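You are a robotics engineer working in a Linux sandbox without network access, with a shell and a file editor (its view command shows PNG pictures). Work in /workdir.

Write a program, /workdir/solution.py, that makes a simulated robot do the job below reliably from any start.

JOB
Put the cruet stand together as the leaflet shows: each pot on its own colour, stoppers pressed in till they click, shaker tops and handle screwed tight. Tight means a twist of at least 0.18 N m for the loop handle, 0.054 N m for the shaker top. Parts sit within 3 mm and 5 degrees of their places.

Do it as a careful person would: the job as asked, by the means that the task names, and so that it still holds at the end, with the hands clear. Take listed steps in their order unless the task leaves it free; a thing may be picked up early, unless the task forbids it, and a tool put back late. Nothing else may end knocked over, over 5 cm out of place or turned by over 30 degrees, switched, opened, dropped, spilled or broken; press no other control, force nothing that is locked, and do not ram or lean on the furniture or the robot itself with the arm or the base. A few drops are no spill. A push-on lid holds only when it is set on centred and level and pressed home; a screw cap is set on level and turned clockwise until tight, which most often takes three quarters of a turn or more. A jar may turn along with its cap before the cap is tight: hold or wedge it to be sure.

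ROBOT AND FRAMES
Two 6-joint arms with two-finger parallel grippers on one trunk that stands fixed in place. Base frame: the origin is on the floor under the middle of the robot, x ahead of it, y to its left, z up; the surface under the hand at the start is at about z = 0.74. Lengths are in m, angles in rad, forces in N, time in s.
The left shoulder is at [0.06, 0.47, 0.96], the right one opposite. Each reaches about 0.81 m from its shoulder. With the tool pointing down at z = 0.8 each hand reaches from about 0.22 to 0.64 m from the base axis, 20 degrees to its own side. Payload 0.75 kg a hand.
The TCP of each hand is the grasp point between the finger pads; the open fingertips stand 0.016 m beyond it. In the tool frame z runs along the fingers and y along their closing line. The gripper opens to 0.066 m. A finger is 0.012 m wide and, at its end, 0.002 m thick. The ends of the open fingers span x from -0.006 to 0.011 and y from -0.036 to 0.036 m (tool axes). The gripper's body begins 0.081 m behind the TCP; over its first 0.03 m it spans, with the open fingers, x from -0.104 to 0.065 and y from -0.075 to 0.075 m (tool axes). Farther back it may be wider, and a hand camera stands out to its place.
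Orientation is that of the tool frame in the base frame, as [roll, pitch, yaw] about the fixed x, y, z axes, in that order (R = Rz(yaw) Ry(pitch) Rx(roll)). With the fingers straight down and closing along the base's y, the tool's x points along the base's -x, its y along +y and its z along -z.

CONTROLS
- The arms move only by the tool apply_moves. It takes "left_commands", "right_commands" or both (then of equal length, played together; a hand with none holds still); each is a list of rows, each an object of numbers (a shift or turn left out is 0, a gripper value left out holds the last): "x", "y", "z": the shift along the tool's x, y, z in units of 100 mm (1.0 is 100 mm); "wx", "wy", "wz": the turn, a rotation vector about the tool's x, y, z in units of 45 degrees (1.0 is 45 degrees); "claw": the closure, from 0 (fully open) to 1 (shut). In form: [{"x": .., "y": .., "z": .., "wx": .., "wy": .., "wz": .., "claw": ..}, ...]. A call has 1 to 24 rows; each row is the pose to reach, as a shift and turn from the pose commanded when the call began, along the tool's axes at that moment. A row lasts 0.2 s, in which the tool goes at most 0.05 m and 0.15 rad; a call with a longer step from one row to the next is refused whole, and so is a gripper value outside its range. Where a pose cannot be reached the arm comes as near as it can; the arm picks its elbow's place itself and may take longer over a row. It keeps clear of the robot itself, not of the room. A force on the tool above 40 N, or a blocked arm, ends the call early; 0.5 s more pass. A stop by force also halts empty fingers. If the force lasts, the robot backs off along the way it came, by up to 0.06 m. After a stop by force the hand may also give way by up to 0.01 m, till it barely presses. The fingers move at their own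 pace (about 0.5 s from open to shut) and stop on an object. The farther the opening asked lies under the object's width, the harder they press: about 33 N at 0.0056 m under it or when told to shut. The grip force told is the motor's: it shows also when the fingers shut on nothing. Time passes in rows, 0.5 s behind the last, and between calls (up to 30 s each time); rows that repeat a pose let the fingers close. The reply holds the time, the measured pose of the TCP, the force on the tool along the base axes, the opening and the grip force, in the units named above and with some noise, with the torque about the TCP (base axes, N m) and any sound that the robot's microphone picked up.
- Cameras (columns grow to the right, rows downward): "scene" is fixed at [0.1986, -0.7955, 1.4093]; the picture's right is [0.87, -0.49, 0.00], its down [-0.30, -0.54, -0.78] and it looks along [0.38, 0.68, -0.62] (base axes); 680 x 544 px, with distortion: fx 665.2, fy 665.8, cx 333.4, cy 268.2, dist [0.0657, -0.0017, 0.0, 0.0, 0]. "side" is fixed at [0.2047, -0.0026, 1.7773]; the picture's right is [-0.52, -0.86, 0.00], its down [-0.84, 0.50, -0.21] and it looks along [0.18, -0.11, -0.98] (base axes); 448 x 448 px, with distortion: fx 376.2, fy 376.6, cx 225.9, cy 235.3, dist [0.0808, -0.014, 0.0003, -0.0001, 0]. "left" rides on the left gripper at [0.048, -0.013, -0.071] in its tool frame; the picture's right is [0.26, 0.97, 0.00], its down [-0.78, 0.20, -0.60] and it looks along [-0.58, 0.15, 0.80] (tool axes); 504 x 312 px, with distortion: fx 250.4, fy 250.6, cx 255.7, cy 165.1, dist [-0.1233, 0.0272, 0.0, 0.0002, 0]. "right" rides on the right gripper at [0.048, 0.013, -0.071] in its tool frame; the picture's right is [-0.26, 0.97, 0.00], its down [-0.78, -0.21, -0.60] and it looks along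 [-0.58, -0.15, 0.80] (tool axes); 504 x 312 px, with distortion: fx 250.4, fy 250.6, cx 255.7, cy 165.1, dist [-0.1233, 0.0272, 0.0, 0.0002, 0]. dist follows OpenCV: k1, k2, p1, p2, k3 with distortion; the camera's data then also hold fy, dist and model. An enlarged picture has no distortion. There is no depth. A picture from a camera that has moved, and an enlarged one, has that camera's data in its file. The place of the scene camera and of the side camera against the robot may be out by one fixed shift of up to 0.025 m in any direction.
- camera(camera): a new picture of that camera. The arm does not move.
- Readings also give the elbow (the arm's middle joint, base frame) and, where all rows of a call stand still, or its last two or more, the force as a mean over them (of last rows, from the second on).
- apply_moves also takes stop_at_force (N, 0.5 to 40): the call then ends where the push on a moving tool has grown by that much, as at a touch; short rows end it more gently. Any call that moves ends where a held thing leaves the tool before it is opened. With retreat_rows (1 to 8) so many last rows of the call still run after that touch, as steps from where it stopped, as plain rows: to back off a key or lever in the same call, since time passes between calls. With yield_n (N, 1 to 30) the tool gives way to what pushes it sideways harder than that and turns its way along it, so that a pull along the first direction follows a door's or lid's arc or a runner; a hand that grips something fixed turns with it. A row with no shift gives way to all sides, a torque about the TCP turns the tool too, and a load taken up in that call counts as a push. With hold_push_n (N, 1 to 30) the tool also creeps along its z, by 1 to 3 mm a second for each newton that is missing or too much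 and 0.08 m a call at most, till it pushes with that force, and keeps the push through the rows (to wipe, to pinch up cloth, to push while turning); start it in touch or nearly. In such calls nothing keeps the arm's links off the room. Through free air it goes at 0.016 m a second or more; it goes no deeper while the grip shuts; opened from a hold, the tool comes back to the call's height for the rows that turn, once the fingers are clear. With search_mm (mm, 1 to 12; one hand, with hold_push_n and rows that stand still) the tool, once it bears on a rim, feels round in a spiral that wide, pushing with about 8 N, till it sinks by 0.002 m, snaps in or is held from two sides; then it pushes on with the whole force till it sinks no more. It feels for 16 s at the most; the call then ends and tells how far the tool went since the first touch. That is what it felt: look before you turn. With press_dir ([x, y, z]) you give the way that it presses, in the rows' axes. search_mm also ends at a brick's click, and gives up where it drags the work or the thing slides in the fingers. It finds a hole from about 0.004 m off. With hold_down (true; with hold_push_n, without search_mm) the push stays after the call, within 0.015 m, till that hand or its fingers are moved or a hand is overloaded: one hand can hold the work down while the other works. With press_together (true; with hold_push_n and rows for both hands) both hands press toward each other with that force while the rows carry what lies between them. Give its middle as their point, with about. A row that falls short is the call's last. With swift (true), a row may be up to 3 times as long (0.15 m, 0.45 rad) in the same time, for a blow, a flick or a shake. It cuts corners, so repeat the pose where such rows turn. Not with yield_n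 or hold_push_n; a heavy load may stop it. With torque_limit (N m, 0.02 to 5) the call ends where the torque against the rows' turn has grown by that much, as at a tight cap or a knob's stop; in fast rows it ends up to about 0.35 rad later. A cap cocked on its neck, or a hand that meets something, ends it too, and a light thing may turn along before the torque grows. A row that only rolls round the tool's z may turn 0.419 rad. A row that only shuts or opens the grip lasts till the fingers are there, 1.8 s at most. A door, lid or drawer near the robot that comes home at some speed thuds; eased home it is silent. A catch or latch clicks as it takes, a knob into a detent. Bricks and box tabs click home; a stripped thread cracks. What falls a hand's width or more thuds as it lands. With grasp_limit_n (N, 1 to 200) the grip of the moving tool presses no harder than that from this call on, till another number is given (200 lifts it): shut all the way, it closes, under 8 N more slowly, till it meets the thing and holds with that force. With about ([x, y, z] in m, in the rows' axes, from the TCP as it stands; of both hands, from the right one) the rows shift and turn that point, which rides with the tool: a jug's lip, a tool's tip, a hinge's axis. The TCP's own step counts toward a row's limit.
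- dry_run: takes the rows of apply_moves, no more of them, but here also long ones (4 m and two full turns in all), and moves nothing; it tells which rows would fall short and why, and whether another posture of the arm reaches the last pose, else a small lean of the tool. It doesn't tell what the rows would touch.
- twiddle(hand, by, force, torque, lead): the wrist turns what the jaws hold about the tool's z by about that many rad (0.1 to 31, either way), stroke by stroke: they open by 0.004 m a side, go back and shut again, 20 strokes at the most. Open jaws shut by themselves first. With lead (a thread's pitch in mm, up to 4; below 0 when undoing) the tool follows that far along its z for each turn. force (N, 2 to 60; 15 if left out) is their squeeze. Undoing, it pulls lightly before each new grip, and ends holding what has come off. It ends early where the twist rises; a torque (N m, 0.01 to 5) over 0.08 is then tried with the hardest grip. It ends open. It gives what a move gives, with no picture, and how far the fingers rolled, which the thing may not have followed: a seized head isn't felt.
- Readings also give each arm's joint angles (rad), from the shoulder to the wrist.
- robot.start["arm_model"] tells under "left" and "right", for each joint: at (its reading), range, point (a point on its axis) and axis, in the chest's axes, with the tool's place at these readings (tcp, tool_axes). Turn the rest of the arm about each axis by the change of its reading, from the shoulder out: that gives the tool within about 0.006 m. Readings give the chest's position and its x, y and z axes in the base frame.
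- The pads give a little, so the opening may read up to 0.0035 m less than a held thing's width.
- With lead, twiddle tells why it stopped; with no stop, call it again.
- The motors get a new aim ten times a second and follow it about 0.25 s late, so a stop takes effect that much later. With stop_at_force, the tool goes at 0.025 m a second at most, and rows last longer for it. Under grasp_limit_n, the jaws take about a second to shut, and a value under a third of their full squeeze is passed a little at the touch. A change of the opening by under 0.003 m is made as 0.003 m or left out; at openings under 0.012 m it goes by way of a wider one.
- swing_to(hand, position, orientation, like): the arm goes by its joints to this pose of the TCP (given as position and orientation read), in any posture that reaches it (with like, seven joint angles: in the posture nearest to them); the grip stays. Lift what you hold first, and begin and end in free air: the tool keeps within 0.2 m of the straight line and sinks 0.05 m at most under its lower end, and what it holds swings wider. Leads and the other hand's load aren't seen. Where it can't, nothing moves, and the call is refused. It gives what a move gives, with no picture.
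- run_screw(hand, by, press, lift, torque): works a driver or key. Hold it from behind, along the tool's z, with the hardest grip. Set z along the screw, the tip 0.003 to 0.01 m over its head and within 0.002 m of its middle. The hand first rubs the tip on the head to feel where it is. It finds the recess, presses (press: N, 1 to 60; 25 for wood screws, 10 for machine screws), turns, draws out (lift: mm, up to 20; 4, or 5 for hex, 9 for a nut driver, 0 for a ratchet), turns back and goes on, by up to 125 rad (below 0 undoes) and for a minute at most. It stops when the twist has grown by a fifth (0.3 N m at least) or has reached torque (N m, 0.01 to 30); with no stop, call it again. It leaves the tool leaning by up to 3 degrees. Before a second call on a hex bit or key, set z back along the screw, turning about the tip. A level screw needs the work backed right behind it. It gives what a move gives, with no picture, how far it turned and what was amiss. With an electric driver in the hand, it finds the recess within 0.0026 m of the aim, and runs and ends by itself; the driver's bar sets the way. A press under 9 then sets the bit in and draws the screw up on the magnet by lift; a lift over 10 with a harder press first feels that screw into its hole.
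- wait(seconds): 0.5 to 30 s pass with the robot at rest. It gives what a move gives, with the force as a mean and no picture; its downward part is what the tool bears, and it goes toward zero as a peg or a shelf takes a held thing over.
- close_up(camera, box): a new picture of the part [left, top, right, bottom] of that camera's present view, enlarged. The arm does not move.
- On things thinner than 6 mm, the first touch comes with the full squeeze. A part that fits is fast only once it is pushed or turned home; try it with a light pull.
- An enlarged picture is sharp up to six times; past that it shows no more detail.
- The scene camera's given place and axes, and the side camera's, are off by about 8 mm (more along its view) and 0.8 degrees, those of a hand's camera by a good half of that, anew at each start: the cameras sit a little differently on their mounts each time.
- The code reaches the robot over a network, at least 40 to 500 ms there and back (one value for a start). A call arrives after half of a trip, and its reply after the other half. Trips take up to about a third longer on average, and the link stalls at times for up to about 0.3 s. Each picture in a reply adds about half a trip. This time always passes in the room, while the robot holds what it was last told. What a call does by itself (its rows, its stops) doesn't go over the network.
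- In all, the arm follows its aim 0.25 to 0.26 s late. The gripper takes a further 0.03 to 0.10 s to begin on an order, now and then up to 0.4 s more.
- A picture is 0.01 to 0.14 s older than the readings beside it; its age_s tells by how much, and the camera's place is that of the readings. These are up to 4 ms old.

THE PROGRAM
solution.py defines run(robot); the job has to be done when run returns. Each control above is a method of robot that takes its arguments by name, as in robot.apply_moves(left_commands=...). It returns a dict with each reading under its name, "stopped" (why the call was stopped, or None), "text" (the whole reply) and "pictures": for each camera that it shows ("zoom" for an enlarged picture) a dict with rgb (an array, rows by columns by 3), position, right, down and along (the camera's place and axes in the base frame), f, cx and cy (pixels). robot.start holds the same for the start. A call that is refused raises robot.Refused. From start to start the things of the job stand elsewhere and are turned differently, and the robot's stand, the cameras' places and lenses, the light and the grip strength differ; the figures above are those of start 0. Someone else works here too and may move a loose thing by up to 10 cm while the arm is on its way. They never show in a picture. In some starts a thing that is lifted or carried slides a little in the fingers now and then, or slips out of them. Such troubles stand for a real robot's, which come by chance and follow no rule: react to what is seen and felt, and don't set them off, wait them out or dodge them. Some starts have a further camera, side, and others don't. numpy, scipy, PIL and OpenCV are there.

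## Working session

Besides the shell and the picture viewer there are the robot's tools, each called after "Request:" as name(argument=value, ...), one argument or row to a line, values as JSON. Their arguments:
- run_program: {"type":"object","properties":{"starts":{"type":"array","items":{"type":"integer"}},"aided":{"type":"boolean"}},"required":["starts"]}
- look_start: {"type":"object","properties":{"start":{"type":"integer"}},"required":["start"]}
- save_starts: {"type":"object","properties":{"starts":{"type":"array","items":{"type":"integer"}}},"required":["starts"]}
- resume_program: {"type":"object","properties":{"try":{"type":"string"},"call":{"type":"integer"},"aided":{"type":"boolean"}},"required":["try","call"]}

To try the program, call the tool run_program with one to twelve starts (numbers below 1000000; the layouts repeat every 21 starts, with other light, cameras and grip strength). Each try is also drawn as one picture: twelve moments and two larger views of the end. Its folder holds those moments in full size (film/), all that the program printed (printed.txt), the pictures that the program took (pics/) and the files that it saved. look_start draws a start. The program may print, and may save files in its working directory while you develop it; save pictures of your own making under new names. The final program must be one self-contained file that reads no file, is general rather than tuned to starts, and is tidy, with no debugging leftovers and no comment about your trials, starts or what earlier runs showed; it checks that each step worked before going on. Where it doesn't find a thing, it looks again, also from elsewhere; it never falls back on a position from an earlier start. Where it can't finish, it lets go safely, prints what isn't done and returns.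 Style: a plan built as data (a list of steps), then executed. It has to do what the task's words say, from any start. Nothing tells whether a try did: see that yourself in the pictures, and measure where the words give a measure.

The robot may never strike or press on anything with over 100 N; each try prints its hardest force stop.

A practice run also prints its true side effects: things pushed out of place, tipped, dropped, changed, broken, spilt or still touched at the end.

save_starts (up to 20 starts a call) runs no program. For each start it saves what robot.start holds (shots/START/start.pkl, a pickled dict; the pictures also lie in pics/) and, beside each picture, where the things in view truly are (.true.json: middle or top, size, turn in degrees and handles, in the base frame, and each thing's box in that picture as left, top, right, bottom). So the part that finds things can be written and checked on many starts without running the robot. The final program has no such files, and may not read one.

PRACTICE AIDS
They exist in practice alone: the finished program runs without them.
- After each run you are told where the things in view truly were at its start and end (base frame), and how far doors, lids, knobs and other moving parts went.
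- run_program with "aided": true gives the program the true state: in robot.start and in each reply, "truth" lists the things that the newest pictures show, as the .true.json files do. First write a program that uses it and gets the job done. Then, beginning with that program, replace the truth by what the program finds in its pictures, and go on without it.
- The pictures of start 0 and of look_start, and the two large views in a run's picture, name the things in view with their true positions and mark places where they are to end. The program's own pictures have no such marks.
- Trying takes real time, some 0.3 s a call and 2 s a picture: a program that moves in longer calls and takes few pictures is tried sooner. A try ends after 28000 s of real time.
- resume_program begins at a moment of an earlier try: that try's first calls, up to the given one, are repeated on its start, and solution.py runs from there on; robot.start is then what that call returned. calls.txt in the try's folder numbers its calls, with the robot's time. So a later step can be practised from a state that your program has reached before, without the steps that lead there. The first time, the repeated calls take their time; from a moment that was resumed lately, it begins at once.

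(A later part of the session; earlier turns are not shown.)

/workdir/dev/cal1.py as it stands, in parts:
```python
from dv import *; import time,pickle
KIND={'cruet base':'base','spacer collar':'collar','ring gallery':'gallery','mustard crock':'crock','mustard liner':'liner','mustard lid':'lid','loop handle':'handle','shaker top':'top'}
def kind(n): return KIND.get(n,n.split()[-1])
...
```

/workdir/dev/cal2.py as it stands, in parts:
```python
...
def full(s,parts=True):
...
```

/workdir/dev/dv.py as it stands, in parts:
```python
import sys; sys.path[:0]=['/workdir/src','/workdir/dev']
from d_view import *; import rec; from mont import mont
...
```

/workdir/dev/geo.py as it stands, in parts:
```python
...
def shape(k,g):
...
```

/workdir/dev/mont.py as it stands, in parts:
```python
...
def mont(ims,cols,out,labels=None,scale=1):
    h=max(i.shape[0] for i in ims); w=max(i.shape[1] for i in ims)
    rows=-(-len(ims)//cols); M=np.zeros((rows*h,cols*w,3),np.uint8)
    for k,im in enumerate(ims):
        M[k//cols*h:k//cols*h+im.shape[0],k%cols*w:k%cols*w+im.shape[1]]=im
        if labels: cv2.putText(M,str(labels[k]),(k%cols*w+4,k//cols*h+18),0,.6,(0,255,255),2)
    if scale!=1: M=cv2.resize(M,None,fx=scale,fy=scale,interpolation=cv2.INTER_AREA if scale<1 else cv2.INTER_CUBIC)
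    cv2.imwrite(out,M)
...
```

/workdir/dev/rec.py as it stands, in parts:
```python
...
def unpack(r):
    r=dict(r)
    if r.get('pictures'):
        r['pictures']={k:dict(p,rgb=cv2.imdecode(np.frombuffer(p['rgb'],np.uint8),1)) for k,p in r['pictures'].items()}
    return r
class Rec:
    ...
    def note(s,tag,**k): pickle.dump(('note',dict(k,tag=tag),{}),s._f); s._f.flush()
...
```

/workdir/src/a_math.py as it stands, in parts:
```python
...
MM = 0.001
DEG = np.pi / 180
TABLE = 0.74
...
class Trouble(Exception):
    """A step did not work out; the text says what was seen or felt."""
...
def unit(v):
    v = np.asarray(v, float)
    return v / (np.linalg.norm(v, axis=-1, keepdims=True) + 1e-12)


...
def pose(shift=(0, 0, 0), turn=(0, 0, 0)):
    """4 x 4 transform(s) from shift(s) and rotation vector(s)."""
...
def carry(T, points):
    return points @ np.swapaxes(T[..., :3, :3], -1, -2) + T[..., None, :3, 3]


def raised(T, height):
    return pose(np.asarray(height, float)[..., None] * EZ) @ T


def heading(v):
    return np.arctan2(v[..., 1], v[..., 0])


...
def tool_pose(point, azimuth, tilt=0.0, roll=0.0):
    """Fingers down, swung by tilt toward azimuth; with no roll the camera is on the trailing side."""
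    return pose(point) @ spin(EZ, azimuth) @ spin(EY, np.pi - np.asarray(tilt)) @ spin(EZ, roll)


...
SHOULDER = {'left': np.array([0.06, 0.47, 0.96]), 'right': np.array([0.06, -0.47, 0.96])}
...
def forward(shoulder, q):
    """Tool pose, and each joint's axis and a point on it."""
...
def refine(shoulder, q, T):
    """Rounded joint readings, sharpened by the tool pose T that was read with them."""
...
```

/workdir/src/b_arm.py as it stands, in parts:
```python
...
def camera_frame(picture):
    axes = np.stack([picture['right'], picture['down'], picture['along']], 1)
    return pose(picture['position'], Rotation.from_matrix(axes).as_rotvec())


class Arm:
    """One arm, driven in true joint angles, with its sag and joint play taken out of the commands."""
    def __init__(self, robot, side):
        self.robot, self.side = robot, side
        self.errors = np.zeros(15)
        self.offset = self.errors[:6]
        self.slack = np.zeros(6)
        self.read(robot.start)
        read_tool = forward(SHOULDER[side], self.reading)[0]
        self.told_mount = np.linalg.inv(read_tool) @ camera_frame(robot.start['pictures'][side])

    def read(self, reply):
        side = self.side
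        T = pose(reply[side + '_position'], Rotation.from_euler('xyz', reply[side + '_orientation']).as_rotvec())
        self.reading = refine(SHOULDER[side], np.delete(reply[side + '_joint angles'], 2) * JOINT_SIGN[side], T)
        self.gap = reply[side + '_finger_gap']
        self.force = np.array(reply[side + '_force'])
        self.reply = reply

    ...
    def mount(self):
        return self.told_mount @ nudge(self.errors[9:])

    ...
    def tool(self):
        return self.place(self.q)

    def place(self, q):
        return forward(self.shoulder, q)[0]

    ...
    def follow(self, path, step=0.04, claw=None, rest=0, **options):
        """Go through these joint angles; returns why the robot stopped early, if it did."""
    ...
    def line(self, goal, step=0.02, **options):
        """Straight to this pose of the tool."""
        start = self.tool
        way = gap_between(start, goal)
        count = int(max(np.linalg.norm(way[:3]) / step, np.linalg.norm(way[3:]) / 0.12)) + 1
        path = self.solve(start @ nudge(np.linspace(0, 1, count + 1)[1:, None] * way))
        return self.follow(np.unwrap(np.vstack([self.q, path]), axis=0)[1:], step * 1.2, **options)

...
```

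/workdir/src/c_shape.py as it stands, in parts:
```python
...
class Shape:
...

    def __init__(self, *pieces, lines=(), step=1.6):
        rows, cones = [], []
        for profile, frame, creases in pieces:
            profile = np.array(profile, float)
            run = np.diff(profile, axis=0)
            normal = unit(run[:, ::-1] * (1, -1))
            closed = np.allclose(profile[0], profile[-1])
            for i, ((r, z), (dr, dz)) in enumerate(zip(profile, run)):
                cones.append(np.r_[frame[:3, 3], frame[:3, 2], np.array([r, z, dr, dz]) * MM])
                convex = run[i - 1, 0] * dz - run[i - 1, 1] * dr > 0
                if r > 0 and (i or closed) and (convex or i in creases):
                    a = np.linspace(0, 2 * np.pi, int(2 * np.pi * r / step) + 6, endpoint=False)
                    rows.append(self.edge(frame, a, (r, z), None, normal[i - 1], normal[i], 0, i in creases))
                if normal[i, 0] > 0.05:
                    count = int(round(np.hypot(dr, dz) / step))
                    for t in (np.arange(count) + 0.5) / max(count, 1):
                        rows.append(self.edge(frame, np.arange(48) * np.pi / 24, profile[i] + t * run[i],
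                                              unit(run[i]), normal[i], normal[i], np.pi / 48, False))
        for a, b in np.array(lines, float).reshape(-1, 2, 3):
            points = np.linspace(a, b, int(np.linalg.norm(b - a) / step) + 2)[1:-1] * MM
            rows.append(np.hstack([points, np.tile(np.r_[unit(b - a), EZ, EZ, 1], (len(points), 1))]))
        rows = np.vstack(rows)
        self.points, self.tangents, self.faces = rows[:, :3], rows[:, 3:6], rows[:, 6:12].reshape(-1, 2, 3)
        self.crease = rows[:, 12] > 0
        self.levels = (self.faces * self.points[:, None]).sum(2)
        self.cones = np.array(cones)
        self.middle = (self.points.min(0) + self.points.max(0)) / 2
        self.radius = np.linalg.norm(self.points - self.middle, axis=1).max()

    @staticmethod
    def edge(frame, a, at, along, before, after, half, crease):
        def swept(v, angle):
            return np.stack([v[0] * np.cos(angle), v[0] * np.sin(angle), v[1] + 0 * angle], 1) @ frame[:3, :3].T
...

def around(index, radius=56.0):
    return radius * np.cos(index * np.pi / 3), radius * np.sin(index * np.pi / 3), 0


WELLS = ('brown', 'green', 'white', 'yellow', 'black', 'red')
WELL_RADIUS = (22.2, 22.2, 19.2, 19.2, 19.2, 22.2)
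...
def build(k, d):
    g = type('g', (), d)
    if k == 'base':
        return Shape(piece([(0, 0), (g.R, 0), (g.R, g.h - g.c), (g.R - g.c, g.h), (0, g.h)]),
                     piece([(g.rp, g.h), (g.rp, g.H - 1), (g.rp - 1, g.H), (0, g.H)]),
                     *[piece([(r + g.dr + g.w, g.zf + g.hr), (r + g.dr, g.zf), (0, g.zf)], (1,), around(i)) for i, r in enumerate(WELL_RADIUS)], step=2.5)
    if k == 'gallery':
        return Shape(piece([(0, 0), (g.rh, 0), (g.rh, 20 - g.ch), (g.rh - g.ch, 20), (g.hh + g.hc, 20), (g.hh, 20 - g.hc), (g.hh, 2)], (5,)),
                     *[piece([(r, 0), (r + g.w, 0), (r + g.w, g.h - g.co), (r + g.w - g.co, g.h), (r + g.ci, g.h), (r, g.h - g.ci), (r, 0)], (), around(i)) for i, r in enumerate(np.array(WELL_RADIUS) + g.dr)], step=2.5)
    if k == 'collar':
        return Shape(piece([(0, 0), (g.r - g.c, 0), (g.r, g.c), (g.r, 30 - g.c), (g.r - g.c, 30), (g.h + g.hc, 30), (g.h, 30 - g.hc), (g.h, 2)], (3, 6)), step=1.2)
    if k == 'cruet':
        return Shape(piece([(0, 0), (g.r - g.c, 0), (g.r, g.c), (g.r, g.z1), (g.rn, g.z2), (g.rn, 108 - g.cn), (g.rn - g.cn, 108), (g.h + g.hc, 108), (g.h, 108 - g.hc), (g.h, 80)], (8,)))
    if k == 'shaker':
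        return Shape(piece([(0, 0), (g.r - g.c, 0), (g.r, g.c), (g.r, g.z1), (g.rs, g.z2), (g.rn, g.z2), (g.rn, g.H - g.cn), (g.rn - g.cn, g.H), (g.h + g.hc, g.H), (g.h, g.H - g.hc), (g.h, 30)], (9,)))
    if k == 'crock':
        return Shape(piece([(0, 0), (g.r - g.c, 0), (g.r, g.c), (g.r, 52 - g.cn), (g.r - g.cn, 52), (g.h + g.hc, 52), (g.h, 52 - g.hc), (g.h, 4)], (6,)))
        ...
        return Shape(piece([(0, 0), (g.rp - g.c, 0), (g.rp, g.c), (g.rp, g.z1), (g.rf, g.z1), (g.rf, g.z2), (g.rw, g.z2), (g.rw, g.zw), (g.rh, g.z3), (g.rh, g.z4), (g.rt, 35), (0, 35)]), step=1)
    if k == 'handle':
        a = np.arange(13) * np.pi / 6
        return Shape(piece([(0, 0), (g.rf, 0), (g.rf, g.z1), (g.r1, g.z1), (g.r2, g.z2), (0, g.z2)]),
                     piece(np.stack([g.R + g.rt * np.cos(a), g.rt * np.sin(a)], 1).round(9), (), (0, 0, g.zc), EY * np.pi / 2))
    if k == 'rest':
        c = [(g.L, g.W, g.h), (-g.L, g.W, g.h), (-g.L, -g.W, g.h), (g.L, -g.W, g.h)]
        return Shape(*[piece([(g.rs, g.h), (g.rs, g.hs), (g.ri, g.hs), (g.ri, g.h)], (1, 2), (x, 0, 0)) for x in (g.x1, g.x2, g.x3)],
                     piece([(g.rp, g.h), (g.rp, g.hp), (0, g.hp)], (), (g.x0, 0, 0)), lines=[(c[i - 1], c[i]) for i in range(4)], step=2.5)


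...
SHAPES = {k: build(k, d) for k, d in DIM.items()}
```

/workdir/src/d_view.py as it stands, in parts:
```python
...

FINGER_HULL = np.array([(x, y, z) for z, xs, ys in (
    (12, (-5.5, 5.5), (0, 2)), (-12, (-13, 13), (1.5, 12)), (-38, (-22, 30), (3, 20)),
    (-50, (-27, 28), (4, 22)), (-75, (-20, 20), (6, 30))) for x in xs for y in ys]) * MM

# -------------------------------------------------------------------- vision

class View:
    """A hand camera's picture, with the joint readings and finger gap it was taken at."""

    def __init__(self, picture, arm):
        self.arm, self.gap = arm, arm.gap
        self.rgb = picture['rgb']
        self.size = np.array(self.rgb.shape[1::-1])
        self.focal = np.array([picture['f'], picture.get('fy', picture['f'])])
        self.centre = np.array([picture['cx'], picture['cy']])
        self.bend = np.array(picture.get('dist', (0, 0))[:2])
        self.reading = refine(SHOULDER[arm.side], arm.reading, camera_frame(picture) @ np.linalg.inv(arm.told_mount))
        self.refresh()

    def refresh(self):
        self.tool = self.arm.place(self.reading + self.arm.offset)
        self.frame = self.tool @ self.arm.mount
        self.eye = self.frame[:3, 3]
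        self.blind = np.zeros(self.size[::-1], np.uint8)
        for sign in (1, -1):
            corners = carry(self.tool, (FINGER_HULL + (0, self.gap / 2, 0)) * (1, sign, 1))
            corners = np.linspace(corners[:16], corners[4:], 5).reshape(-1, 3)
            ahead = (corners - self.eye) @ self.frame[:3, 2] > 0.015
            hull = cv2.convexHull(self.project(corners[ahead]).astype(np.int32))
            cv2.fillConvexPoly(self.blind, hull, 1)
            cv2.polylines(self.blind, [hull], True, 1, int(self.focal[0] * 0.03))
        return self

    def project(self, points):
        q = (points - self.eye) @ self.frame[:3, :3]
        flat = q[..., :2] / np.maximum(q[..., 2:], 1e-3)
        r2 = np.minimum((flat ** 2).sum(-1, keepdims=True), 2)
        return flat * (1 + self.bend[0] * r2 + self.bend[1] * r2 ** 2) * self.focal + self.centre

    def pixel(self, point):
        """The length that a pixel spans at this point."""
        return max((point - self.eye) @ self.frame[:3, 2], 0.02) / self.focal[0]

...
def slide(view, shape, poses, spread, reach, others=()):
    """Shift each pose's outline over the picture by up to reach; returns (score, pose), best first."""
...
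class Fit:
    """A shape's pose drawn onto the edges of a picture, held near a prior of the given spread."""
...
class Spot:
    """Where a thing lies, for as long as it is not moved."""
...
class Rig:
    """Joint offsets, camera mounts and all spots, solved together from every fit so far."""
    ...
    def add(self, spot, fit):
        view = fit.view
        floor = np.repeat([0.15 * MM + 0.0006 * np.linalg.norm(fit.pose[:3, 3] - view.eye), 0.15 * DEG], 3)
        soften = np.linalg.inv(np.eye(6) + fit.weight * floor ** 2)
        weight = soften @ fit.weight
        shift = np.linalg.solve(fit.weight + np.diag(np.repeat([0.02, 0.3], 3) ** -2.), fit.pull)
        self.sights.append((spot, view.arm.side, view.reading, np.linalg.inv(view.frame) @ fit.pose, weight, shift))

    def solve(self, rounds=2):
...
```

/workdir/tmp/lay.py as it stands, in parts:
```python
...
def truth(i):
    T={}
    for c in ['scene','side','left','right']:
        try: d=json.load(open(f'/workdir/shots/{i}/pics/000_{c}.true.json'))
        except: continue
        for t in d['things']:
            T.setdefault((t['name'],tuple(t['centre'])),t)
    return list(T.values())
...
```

View /workdir/tmp/m.png

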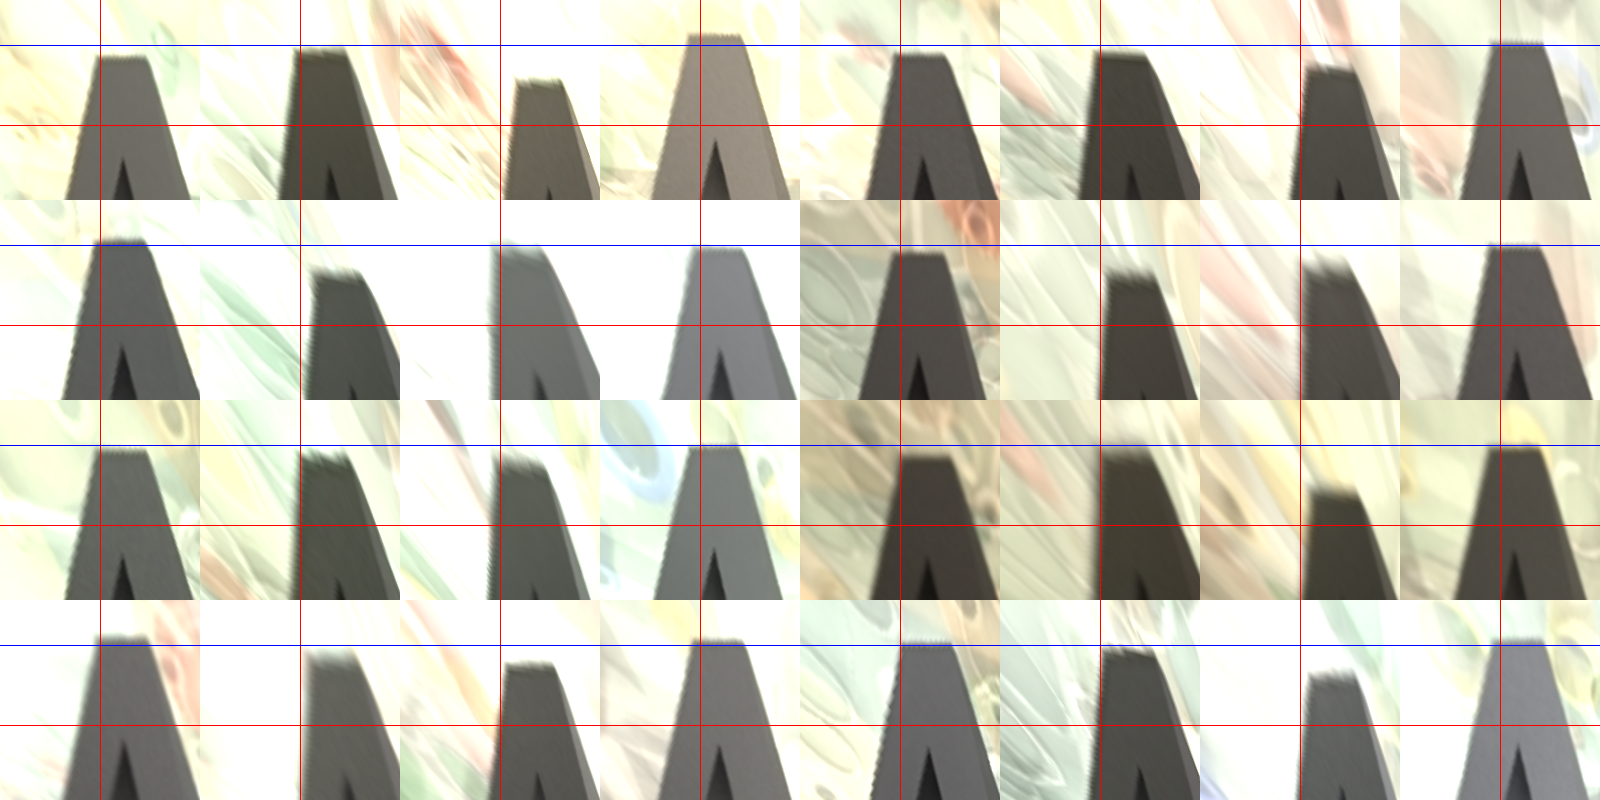

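```bash
cd /workdir
python3 - <<'E'
p='src/d_view.py'; s=open(p).read()
a=s.index("FINGER_HULL = "); b=s.index("# -------------------------------------------------------------------- vision")
s=s[:a]+"\n"+s[b:]
s=s.replace("""            corners = carry(self.tool, (FINGER_HULL + (0, self.gap / 2, 0)) * (1, sign, 1))
            corners = np.linspace(corners[:16], corners[4:], 5).reshape(-1, 3)
""","""            corners = carry(self.tool, (FINGER_SKIN + (0, self.gap / 2, 0)) * (1, sign, 1))
""")
s=s.replace("int(self.focal[0] * 0.03))","int(self.focal[0] * 0.022))")
open(p,'w').write(s)
p='src/c_shape.py'; s=open(p).read()
s=s.replace("""        self.radius = np.linalg.norm(self.points - self.middle, axis=1).max()
""","""        self.radius = np.linalg.norm(self.points - self.middle, axis=1).max()
        walls = self.cones[self.cones[:, 9] > 1.5 * MM]
        self.solids = np.vstack([walls, np.reshape(solids, (-1, 10))])
        self.skin = self.points[np.unique(np.round(self.points / (self.radius / 6)), axis=0, return_index=True)[1]]
""")
s=s.replace("def __init__(self, *pieces, lines=(), step=1.6):","def __init__(self, *pieces, lines=(), solids=(), step=1.6):")
s=s.replace("""def around(index""","""def rod(start, end, radius):
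    way = np.subtract(end, start)
    return np.r_[np.array(start) * MM, unit(way), radius * MM, 0, 0, np.linalg.norm(way) * MM]


def around(index""")
s=s.replace("""WELLS = (""","""def finger_skin():
    \"\"\"Points on a finger, in the tool frame and counted from its pad.\"\"\"
    sections = np.array([(-75, -20, 22, 6, 28), (-46, -27, 30, 4, 22), (-34, -22, 30, 3, 19),
                         (-8, -11, 16, 1.5, 11), (16, -4.5, 8, 0.5, 3)])
    points = []
    for z in np.r_[-75:-8:9, -8:17:4]:
        back, front, inner, outer = (np.interp(z, sections[:, 0], column) for column in sections.T[1:])
        points += [(x, outer, z) for x in np.linspace(back, front, 4)] + [(back, inner, z), (front, inner, z)]
    return np.array(points) * MM


FINGER_SKIN = finger_skin()
WELLS = (""")
s=s.replace("""lines=[(c[i - 1], c[i]) for i in range(4)], step=2.5)""","""lines=[(c[i - 1], c[i]) for i in range(4)], step=2.5,
                     solids=[rod((-g.L, y, g.h - 4.5), (g.L, y, g.h - 4.5), 5.5) for y in np.linspace(4.5 - g.W, g.W - 4.5, 6)])""")
s=s.replace("""for i, r in enumerate(np.array(WELL_RADIUS) + g.dr)], step=2.5)""","""for i, r in enumerate(np.array(WELL_RADIUS) + g.dr)], step=2.5,
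                     solids=[rod((0, 0, 2.5), np.add(around(i, 36), (0, 0, 2.5)), 2.5) for i in range(6)])""")
open(p,'w').write(s)
E
cat > src/e_plan.py <<'E'
from d_view import *


# ------------------------------------------------------------------ planning

class Thing:
    """A part of the kit or of its surroundings; pose is None while it is not known where it is."""

    def __init__(self, name, kind, colour):
        self.name, self.kind, self.colour, self.shape = name, kind, colour, SHAPES[kind]
        self.pose = None
        self.fitted = False

    @property
    def middle(self):
        return carry(self.pose, self.shape.middle[None])[0]


def block(xs, ys, zs):
    return np.stack(np.meshgrid(xs, ys, zs), -1).reshape(-1, 3) * MM


BODY_SKIN = np.vstack([block((-19, 19), np.linspace(-75, 75, 9), (-76, -110)),
                       block((0,), np.linspace(-66, 66, 8), (-76,)),
                       block((38, 62), (-22, 0, 22), (-68, -100)),
                       block((-104, -83, -62, -41), (-24, 0, 24), (-81,)),
                       block((-104,), (-24, 24), (-105, -130)),
                       block((-40, 40), (-40, 40), (-135, -170, -210))])
TRUNK = rod((0, 0, 0), (0, 0, 1500), 150)


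def hand_skin(gap):
    """Points on the gripper, and the distance that each is to keep."""
    finger = FINGER_SKIN + (0, gap / 2, 0)
    points = np.vstack([finger, finger * (1, -1, 1), BODY_SKIN])
    return points, np.interp(points[:, 2], (-0.1, -0.06, 0.01), (0.008, 0.002, 0))


def solids_of(shape, T):
    return np.hstack([carry(T, shape.solids[:, :3]), shape.solids[:, 3:6] @ T[:3, :3].T, shape.solids[:, 6:]])


def room(points, keep, solids, horizon=0.04):
    """For each set of points (sets x points x 3), how far it stays from the solids, up to horizon."""
    flat = points.reshape(-1, 3)
    free = np.full(len(flat), horizon)
    for start, axis, (r0, z0, dr, dz) in zip(solids[:, :3], solids[:, 3:6], solids[:, 6:]):
        middle, extent = start + axis * (z0 + dz / 2), np.abs(axis) * dz / 2 + max(r0, r0 + dr) + horizon
        near = np.flatnonzero(np.abs(flat[:, 0] - middle[0]) < extent[0])
        near = near[(np.abs(flat[near, 1:] - middle[1:]) < extent[1:]).all(1)]
        if len(near):
            away = flat[near] - middle
            z = away @ axis
            side = np.sqrt(np.abs((away * away).sum(1) - z * z)) - r0 - dr * np.clip(z / dz + 0.5, 0, 1)
            end = np.abs(z) - dz / 2
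            distance = np.where((side > 0) & (end > 0), np.hypot(side, end), np.maximum(side, end))
            free[near] = np.minimum(free[near], distance)
    return (free.reshape(points.shape[:-1]) - keep).min(-1)


def ease(q):
    """How far the joints are from their limits, from a stretched elbow and from a straight wrist."""
    limits = np.minimum(q - JOINT_LOW, JOINT_HIGH - q).min(-1)
    return np.minimum(limits, np.minimum(q[..., 2] - 0.6, q[..., 4] - 0.3))


def burden(arm, tools, gap, solids, rise=0.03):
    """Cost of standing at each of these tool poses; infinite where the arm cannot or the hand would touch."""
    q = arm.solve(tools)
    margin = np.minimum(ease(q), ease(arm.solve(raised(tools, rise))))
    cost = np.full(margin.shape, np.inf)
    able = margin > 0
    skin, keep = hand_skin(gap)
    points = carry(tools[able], skin)
    clearance = room(points, keep, solids, 0.025)
    over_table = (points[..., 2] - 2 * keep).min(-1) - TABLE
    cost[able] = np.where((clearance > 0) & (over_table > 0.8 * MM),
                          1.5 * np.exp(-margin[able] / 0.15) + 3 * np.exp(-np.abs(clearance) / 0.003)
                          + 0.05 * q[able][..., 3] ** 2 + 0.02 * q[able][..., 5] ** 2, np.inf)
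    return cost


def route(arm, goal, solids, load=np.zeros((0, 3))):
    """Joint angles that lead from where the arm is to goal, up, over and down again."""
    skin, keep = hand_skin(arm.gap)
    skin, keep = np.vstack([skin, load]), np.r_[keep, np.zeros(len(load))]

    def clearance(q):
        points = carry(arm.place(q), skin)
        return np.minimum(room(points, keep, solids), points[..., 2].min(-1) - TABLE)

    def ladder(q):
        rungs = [q]
        for above in arm.solve(raised(arm.place(q), np.arange(1, 6) * 0.028)):
            if ease(above) < -0.05 or np.abs(above - rungs[-1]).max() > 0.5:
                break
            rungs.append(above)
        return rungs + [rungs[-1] - (0, 0.1 * k, 0, 0, 0, 0) for k in range(1, 8)]

    up, down = ladder(arm.q), ladder(goal)
    for i, j in sorted(np.ndindex(len(up), len(down)), key=lambda pair: sum(pair) + 0.2 * abs(pair[0] - pair[1])):
        ends = clearance(np.array([up[i], down[j]]))
        skin_travel = np.linalg.norm(np.diff(carry(arm.place([up[i], down[j]]), skin), axis=0), axis=2).max()
        length = max(skin_travel, 0.15 * np.abs(up[i] - down[j]).max())
        share = np.linspace(0, 1, int(length / 0.012) + 3)
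        wanted = np.minimum(0.022, np.minimum(min(ends[0], 0.022) + 0.5 * length * share,
                                              min(ends[1], 0.022) + 0.5 * length * (1 - share)) - 2 * MM)
        if ends.min() > 0 and (clearance(up[i] + share[:, None] * (down[j] - up[i])) > wanted).all():
            return np.array(up[1:i + 1] + down[j::-1])
    raise Trouble('there is no free way for the %s arm' % arm.side)
E
```

```text
(no output)
```

```bash
cd /workdir; python3 - <<'E'
p='src/d_view.py'; s=open(p).read()
s=s.replace('''class View:
    """A hand camera's picture, with the joint readings and finger gap it was taken at."""

    def __init__(self, picture, arm):
        self.arm, self.gap = arm, arm.gap
        self.rgb = picture['rgb']
        self.size = np.array(self.rgb.shape[1::-1])
        self.focal = np.array([picture['f'], picture.get('fy', picture['f'])])
        self.centre = np.array([picture['cx'], picture['cy']])
        self.bend = np.array(picture.get('dist', (0, 0))[:2])
        self.reading = refine(SHOULDER[arm.side], arm.reading, camera_frame(picture) @ np.linalg.inv(arm.told_mount))
        self.refresh()
''','''class View:
    """A hand camera's picture, with the joint readings and finger gap it was taken at."""

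    def __init__(self, picture, arm, reading=None):
        self.arm, self.gap = arm, arm.gap
        self.rgb = picture['rgb']
        self.size = np.array(self.rgb.shape[1::-1])
        self.focal = np.array([picture['f'], picture.get('fy', picture['f'])])
        self.centre = np.array([picture['cx'], picture['cy']])
        self.bend = np.array(picture.get('dist', (0, 0))[:2])
        told = camera_frame(picture) @ np.linalg.inv(arm.told_mount)
        self.reading = refine(SHOULDER[arm.side], arm.reading, told) if reading is None else reading
        self.refresh()
''')
open(p,'w').write(s)
p='src/b_arm.py'; s=open(p).read()
s=s.replace("""        read_tool = forward(SHOULDER[side], self.reading)[0]
        self.told_mount = np.linalg.inv(read_tool) @ camera_frame(robot.start['pictures'][side])
""","""        self.first_picture = robot.start['pictures'][side]
        self.told_mount = np.linalg.inv(forward(SHOULDER[side], self.reading)[0]) @ camera_frame(self.first_picture)
        self.load = None
""")
s=s.replace("""        self.offset = self.errors[:6]
""","")
s=s.replace("""    @property
    def shoulder(self):""","""    @property
    def offset(self):
        return self.errors[:6]

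    @property
    def shoulder(self):""")
open(p,'w').write(s)
E
cat > src/f_bench.py <<'E'
from e_plan import *

KIT = (('base', 'base', 'metal'), ('collar', 'collar', 'metal'), ('gallery', 'gallery', 'metal'),
       ('oil cruet', 'cruet', 'green'), ('vinegar cruet', 'cruet', 'brown'), ('sauce cruet', 'cruet', 'red'),
       ('oil stopper', 'stopper', 'green'), ('vinegar stopper', 'stopper', 'brown'),
       ('sauce stopper', 'stopper', 'red'), ('salt shaker', 'shaker', 'white'), ('pepper shaker', 'shaker', 'black'),
       ('first top', 'top', 'metal'), ('second top', 'top', 'metal'), ('crock', 'crock', 'yellow'),
       ('liner', 'liner', 'blue'), ('lid', 'lid', 'yellow'), ('handle', 'handle', 'metal'), ('rest', 'rest', 'wood'))
PARKED = (0.25, -15, 1.08, 0, 0)


def station(arm, distance, azimuth, height, tilt, roll):
    """Joint angles for a tool pose given around the shoulder, in degrees and mirrored for the left arm."""
    mirror = 1 if arm.side == 'right' else -1
    azimuth = mirror * azimuth * DEG
    point = SHOULDER[arm.side] * (1, 1, 0) + (distance * np.cos(azimuth), distance * np.sin(azimuth), height)
    return arm.solve(tool_pose(point, azimuth, tilt * DEG, mirror * roll * DEG))


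class Bench:
    """The arms, what is known of the things on the table, and the ways to look at them."""

    def __init__(self, robot):
        self.robot = robot
        self.arms = [Arm(robot, side) for side in SHOULDER]
        self.rig = Rig(self.arms)
        self.things = {name: Thing(name, kind, colour) for name, kind, colour in KIT}
        self.base = self.things['base']
        self.obstacles = [TRUNK]
        self.dice = np.random.default_rng(0)

    def standing(self, *skip):
        held = [arm.load for arm in self.arms]
        return [t for t in self.things.values() if t.pose is not None and t not in skip and t not in held]

    def solids(self, *skip):
        return np.vstack(self.obstacles + [solids_of(t.shape, t.pose) for t in self.standing(*skip)])

    def others(self, arm, *skip):
        shown = [(t.shape, t.pose) for t in self.standing(*skip)]
        return shown + ([(arm.load.shape, arm.tool @ arm.hold)] if arm.load and arm.load not in skip else [])

    def go(self, arm, goal, **options):
        load = carry(arm.hold, arm.load.shape.skin) if arm.load else np.zeros((0, 3))
        stopped = arm.follow(route(arm, goal, self.solids(), load), **options)
        if stopped:
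            raise Trouble('the %s arm was stopped on its way: %s' % (arm.side, stopped))

    def park(self, arm):
        goal = station(arm, *PARKED)
        if np.abs(goal - arm.q).max() > 0.15:
            self.go(arm, goal)

    def photo(self, arm, points, border=0.0):
        """An enlarged picture that takes in these points."""
        lens = View(arm.first_picture, arm, arm.reading)
        uv, pad = lens.project(points), border / lens.pixel(points.mean(0)) + 3
        low, high = np.clip(uv.min(0) - pad, 0, lens.size), np.clip(uv.max(0) + pad, 0, lens.size)
        half = np.maximum((high - low) / 2, 24)
        middle = np.clip((low + high) / 2, half, lens.size - half)
        box = np.round(np.r_[middle - half, middle + half]).astype(int).tolist()
        return View(self.robot.close_up(camera=arm.side, box=box)['pictures']['zoom'], arm)

    def viewpoints(self, arm, point, distance, count=1500):
        """Joint angles from which the camera has the point in free sight, and what each costs."""
        draw = self.dice.uniform
        tools = tool_pose(np.zeros((count, 3)), heading(point - arm.shoulder) + draw(-1.3, 1.3, count),
                          draw(0, 1, count) ** 2, draw(-np.pi, np.pi, count))
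        sight = arm.mount[:3, :3] @ unit((0, -0.26, 1))
        aim = arm.mount[:3, 3] + sight * draw(0.9, 1.15, (count, 1)) * distance
        tools[:, :3, 3] = point - np.einsum('nij,nj->ni', tools[:, :3, :3], aim)
        tools = tools[(tools[:, :3, :3] @ sight)[:, 2] < -0.55]
        cost = burden(arm, raised(tools, -0.02), arm.gap + 0.02, self.solids(), 0.02)
        return arm.solve(tools[np.isfinite(cost)]), cost[np.isfinite(cost)]
E
cat > dev/xp.py <<'E'
"""dev harness: truth-initialised bench"""
import sys,os; sys.path[:0]=['/workdir/src','/workdir/dev']
from f_bench import *; from rec import Rec
import pickle,time
np.set_printoptions(precision=2,suppress=True,linewidth=220)
START=int(os.getcwd().split('start')[-1]) if 'start' in os.getcwd() else -1
NAMES={'cruet base':'base','spacer collar':'collar','ring gallery':'gallery','mustard crock':'crock','mustard liner':'liner','mustard lid':'lid','loop handle':'handle','shaker top':'first top'}
_log=None
def log(*a):
    global _log
    _log=_log or open('log.txt','a'); print(*a,file=_log,flush=True)
def layout_truth(s):
    import dv,rec
    L=rec.read(dv.RUNS[21+s%21]); truth={}
    for l in L:
        for t in l[2].get('truth',[]): truth[NAMES.get(t['name'],t['name'])]=t
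    return truth
def tpose(t): return pose([*t['centre'][:2],TABLE],[0,0,(t['yaw']+90)*DEG])
def calibrate(b,T0):
    spot=Spot(T0,[.05,.05,.0003,.002,.002,.2]); sh=SHAPES['base']; views=[]; base=T0[:3,3]+[0,0,.017]
    for a in b.arms:
        a.line(raised(a.tool,max(0,1.02-a.tool[2,3])),.04); a.follow(station(a,*PARKED))
    for a in b.arms:
        Q,cost=b.viewpoints(a,base,.3,4000); T=a.place(Q); Q=Q[(T[:,2,3]>.9)&(T[:,0,3]<base[0]-.03)&(np.abs(Q[:,3])<1.4)]
        pick=[int(Q[:,5].argmax())]
        while len(pick)<6: pick.append(int(np.linalg.norm((Q[:,None]-Q[pick])*[3,1,1,1.5,1.5,1],axis=2).min(1).argmax()))
        up=lambda q:q-[0,.25,0,0,0,0]
        for k,i in enumerate(sorted(pick,key=lambda i:Q[i,5]*(1 if a.side=='left' else -1))):
            a.follow([up(a.q),up(Q[i]),Q[i]],rest=1); k=min(k,3)
            v=b.photo(a,carry(spot.pose,sh.skin),(.04,.025,.012,.008)[k]); views.append(v)
            spread=np.repeat([[.02,.06],[.012,.04],[.006,.02],[.004,.012]][k],3)
            ray=np.linalg.inv(spot.pose)[:3,:3]@unit(spot.pose[:3,3]-v.eye)
            c=slide(v,sh,[spot.pose@pose(turn=ray*x) for x in ((-.07,0,.07) if k<2 else (0,))],spread*[1,1,1,.01,.01,.01],.04)
            f=Fit(v,sh,c[0][1],spread,reach=5*MM); f=Fit(v,sh,f.pose,spread,prior=c[0][1]); b.rig.add(spot,f); b.rig.solve()
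        a.follow([up(a.q),station(a,*PARKED)])
    for it in range(2):
        b.rig.sights=[]
        for v in views:
            f=Fit(v.refresh(),sh,spot.pose,np.repeat([.004,.012],3),reach=2*MM); b.rig.add(spot,f)
        b.rig.solve()
    log('cal misfit',b.rig.misfit,'err',(spot.pose-T0)[:3,3]*1e3); b.base.pose=spot.pose
def truth_bench(robot):
    r=Rec(robot); b=Bench(r); tr=layout_truth(START); b.truth=tr
    calibrate(b,tpose(tr['base']))
    for n,t in tr.items():
        if n in b.things and n!='base' and t['tilt']==0: b.things[n].pose=tpose(t)
    return b
E
cat > solution.py <<'E'
import sys; sys.path[:0]=['/workdir/src','/workdir/dev']
from xp import *
def run(robot):
    b=truth_bench(robot); r=b.robot
    b.obstacles+=[rod((780,y,740),(860,y,940),25) for y in range(-500,500,40)]
    for a in b.arms:
        for n,t in b.truth.items():
            c=np.array(t['centre'])
            if n not in b.things or (c[1]>0)!=(a.side=='left'): continue
            if n in ('vinegar cruet','sauce cruet'): continue
            R=b.things[n].shape.radius
            Q,cost=b.viewpoints(a,c,max(.17,2.6*R))
            if len(Q)<3: print('no view',n); continue
            d=unit((a.place(Q)@a.mount)[:,:3,3]-c); pick=[int(np.argmin(cost+np.abs(Q-a.q).sum(1)))]
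            while len(pick)<3: pick.append(int((np.linalg.norm(d[:,None]-d[pick],axis=2).min(1)-.1*cost-.05*np.abs(Q-Q[pick[-1]]).sum(1)).argmax()))
            for i in pick:
                b.go(a,Q[i],rest=1); r.note('close',name=n,side=a.side,q=a.reading,gap=a.gap,errors=a.errors.copy()); b.photo(a,c[None],R+.003)
        b.park(a)
E
```

```text
(no output)
```

Request:
run_program(
  starts=[42,45,54],
  aided=true,
)

```text
start 42: the program ran to its end; ended at 298 s after 134 calls; force stops 0; side effects: none; picture: runs/011_start42/film.png
truly, at the start (base frame, m): cruet base middle [0.631, -0.092, 0.777], turned 91.0 degrees; spacer collar middle [0.356, -0.363, 0.755], turned -88.0 degrees; ring gallery middle [0.549, 0.096, 0.75], turned 93.0 degrees; oil cruet middle [0.598, -0.263, 0.794], turned -116.0 degrees; vinegar cruet middle [0.577, -0.342, 0.794], turned -126.0 degrees; sauce cruet middle [0.711, -0.421, 0.794], turned -6.0 degrees; salt shaker middle [0.634, -0.421, 0.77], turned 70.0 degrees; mustard crock middle [0.494, -0.359, 0.766], turned -59.0 degrees; mustard liner middle [0.421, -0.42, 0.765], turned 39.0 degrees; mustard lid middle [0.528, -0.423, 0.753], turned -69.0 degrees; pepper shaker middle [0.691, -0.294, 0.77], turned 60.0 degrees; loop handle middle [0.306, -0.06, 0.747], turned 34.0 degrees; oil stopper middle [0.364, 0.24, 0.75], turned 133.0 degrees; vinegar stopper middle [0.291, 0.032, 0.75], turned -155.0 degrees; sauce stopper middle [0.307, 0.184, 0.75], turned -41.0 degrees; shaker top middle [0.443, -0.28, 0.75], turned 12.0 degrees
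truly, at the end (base frame, m): cruet base middle [0.631, -0.092, 0.777], turned 91.0 degrees; spacer collar middle [0.356, -0.363, 0.755], turned -88.0 degrees; ring gallery middle [0.623, 0.104, 0.75], turned 98.0 degrees; oil cruet middle [0.598, -0.263, 0.794], turned -116.0 degrees; vinegar cruet middle [0.577, -0.342, 0.794], turned -126.0 degrees; sauce cruet middle [0.711, -0.421, 0.794], turned -6.0 degrees; salt shaker middle [0.634, -0.421, 0.77], turned 70.0 degrees; mustard crock middle [0.494, -0.359, 0.766], turned -59.0 degrees; mustard liner middle [0.421, -0.42, 0.765], turned 39.0 degrees; mustard lid middle [0.528, -0.423, 0.753], turned -69.0 degrees; pepper shaker middle [0.691, -0.294, 0.77], turned 60.0 degrees; loop handle middle [0.306, -0.06, 0.747], turned 34.0 degrees; oil stopper middle [0.364, 0.24, 0.75], turned 133.0 degrees; vinegar stopper middle [0.291, 0.032, 0.75], turned -155.0 degrees; sauce stopper middle [0.307, 0.184, 0.75], turned -41.0 degrees; shaker top middle [0.443, -0.28, 0.75], turned 12.0 degrees

start 45: the program ran to its end; ended at 313 s after 141 calls; force stops 0; side effects: none; picture: runs/011_start45/film.png
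truly, at the start (base frame, m): cruet base middle [0.49, 0.066, 0.777], turned -99.0 degrees; spacer collar middle [0.525, -0.178, 0.755], turned -89.0 degrees; ring gallery middle [0.581, 0.268, 0.75], turned -89.0 degrees; oil cruet middle [0.287, -0.239, 0.794], turned -53.0 degrees; vinegar cruet middle [0.628, -0.183, 0.794], turned -138.0 degrees; sauce cruet middle [0.407, -0.258, 0.794], turned 164.0 degrees; salt shaker middle [0.301, -0.093, 0.77], turned -175.0 degrees; mustard crock middle [0.286, -0.169, 0.766], turned -2.0 degrees; mustard liner middle [0.276, 0.117, 0.765], turned -64.0 degrees; mustard lid middle [0.366, -0.142, 0.753], turned -126.0 degrees; pepper shaker middle [0.605, -0.114, 0.77], turned -15.0 degrees; loop handle middle [0.395, 0.348, 0.748], turned 57.0 degrees; oil stopper middle [0.334, 0.336, 0.75], turned 92.0 degrees; vinegar stopper middle [0.388, 0.293, 0.75], turned 152.0 degrees; sauce stopper middle [0.439, -0.11, 0.75], turned -152.0 degrees; shaker top middle [0.287, 0.049, 0.75], turned -76.0 degrees
truly, at the end (base frame, m): cruet base middle [0.49, 0.066, 0.777], turned -99.0 degrees; spacer collar middle [0.525, -0.178, 0.755], turned -89.0 degrees; ring gallery middle [0.581, 0.268, 0.75], turned -89.0 degrees; oil cruet middle [0.287, -0.239, 0.794], turned -53.0 degrees; vinegar cruet middle [0.628, -0.183, 0.794], turned -138.0 degrees; sauce cruet middle [0.407, -0.258, 0.794], turned 164.0 degrees; salt shaker middle [0.301, -0.093, 0.77], turned -175.0 degrees; mustard crock middle [0.286, -0.169, 0.766], turned -2.0 degrees; mustard liner middle [0.351, 0.078, 0.765], turned -59.0 degrees; mustard lid middle [0.366, -0.142, 0.753], turned -126.0 degrees; pepper shaker middle [0.605, -0.114, 0.77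], turned -15.0 degrees; loop handle middle [0.395, 0.348, 0.748], turned 57.0 degrees; oil stopper middle [0.334, 0.336, 0.75], turned 92.0 degrees; vinegar stopper middle [0.388, 0.293, 0.75], turned 152.0 degrees; sauce stopper middle [0.439, -0.11, 0.75], turned -152.0 degrees; shaker top middle [0.287, 0.049, 0.75], turned -76.0 degrees

start 54: the program ran to its end; ended at 325 s after 136 calls; force stops 0; side effects: none; picture: runs/011_start54/film.png
truly, at the start (base frame, m): cruet base middle [0.503, -0.057, 0.777], turned 16.0 degrees; spacer collar middle [0.335, -0.02, 0.755], turned -65.0 degrees; ring gallery middle [0.583, 0.156, 0.75], turned 104.0 degrees; oil cruet middle [0.749, -0.333, 0.794], turned -67.0 degrees; vinegar cruet middle [0.314, -0.299, 0.794], turned -165.0 degrees; sauce cruet middle [0.486, -0.21, 0.794], turned 117.0 degrees; salt shaker middle [0.335, -0.222, 0.77], turned -113.0 degrees; mustard crock middle [0.537, -0.381, 0.766], turned -129.0 degrees; mustard liner middle [0.682, -0.265, 0.765], turned 1.0 degrees; mustard lid middle [0.409, -0.37, 0.753], turned -170.0 degrees; pepper shaker middle [0.354, -0.109, 0.77], turned -113.0 degrees; loop handle middle [0.447, 0.09, 0.748], turned 40.0 degrees; oil stopper middle [0.336, 0.293, 0.75], turned 139.0 degrees; vinegar stopper middle [0.279, 0.022, 0.75], turned -109.0 degrees; sauce stopper middle [0.414, -0.222, 0.75], turned -150.0 degrees; shaker top middle [0.561, -0.249, 0.75], turned 107.0 degrees
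truly, at the end (base frame, m): cruet base middle [0.503, -0.057, 0.777], turned 16.0 degrees; spacer collar middle [0.335, -0.02, 0.755], turned -65.0 degrees; ring gallery middle [0.583, 0.156, 0.75], turned 104.0 degrees; oil cruet middle [0.749, -0.333, 0.794], turned -67.0 degrees; vinegar cruet middle [0.314, -0.299, 0.794], turned -165.0 degrees; sauce cruet middle [0.486, -0.21, 0.794], turned 117.0 degrees; salt shaker middle [0.335, -0.222, 0.77], turned -113.0 degrees; mustard crock middle [0.537, -0.381, 0.766], turned -129.0 degrees; mustard liner middle [0.682, -0.265, 0.765], turned 1.0 degrees; mustard lid middle [0.409, -0.37, 0.753], turned -170.0 degrees; pepper shaker middle [0.354, -0.109, 0.77], turned -113.0 degrees; loop handle middle [0.447, 0.09, 0.748], turned 40.0 degrees; oil stopper middle [0.336, 0.293, 0.75], turned 139.0 degrees; vinegar stopper middle [0.279, 0.022, 0.75], turned -109.0 degrees; sauce stopper middle [0.414, -0.222, 0.75], turned -150.0 degrees; shaker top middle [0.561, -0.249, 0.75], turned 107.0 degrees
```

```bash
cd /workdir; cat runs/011*/log.txt; cat >> dev/dv.py <<'E'
def closeups(run):
    L=rec.read(run); st=rec.unpack(L[0][2]); out=[]
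    for i,l in enumerate(L):
        if l[0]=='note' and l[1]['tag']=='close':
            n=l[1]; a=Arm(type('R',(),dict(start=st)),n['side']); a.errors=n['errors']; a.reading=n['q']; a.gap=n['gap']
            out.append((n['name'],View(rec.unpack(L[i+1][2])['pictures']['zoom'],a)))
    return out
def fitto(im,w=400):
    k=w/max(im.shape[:2]); return cv2.resize(im,None,fx=k,fy=k,interpolation=cv2.INTER_AREA if k<1 else cv2.INTER_CUBIC)
E
cat > dev/t0.py <<'E'
from dv import *
C=closeups('011_start42')+closeups('011_start45')
print({v.rgb.shape for n,v in C})
S=[v for n,v in C if 'stopper' in n][:9:1]+[v for n,v in C if n=='handle'][:6]
mont([fitto(draw(v,[]),320) for v in S],5,'tmp/m.png')
E
python3 dev/t0.py
```

```text
cal misfit [ 0.29  0.44  2.36  2.02  1.17  1.78 22.93  0.24  2.08  1.23  0.83  5.19] err [0.17 0.17 0.04]
cal misfit [ 0.67  1.95 23.73  1.01  2.29  3.27 31.61  2.26  1.29  1.6   0.78  6.29] err [ 0.12 -0.14 -0.05]
cal misfit [ 1.43  0.75  0.26  3.73  4.47  2.27 25.67  2.27  1.31  1.53  2.07  7.13] err [0.8  1.92 0.05]
{(313, 504, 3)}
```

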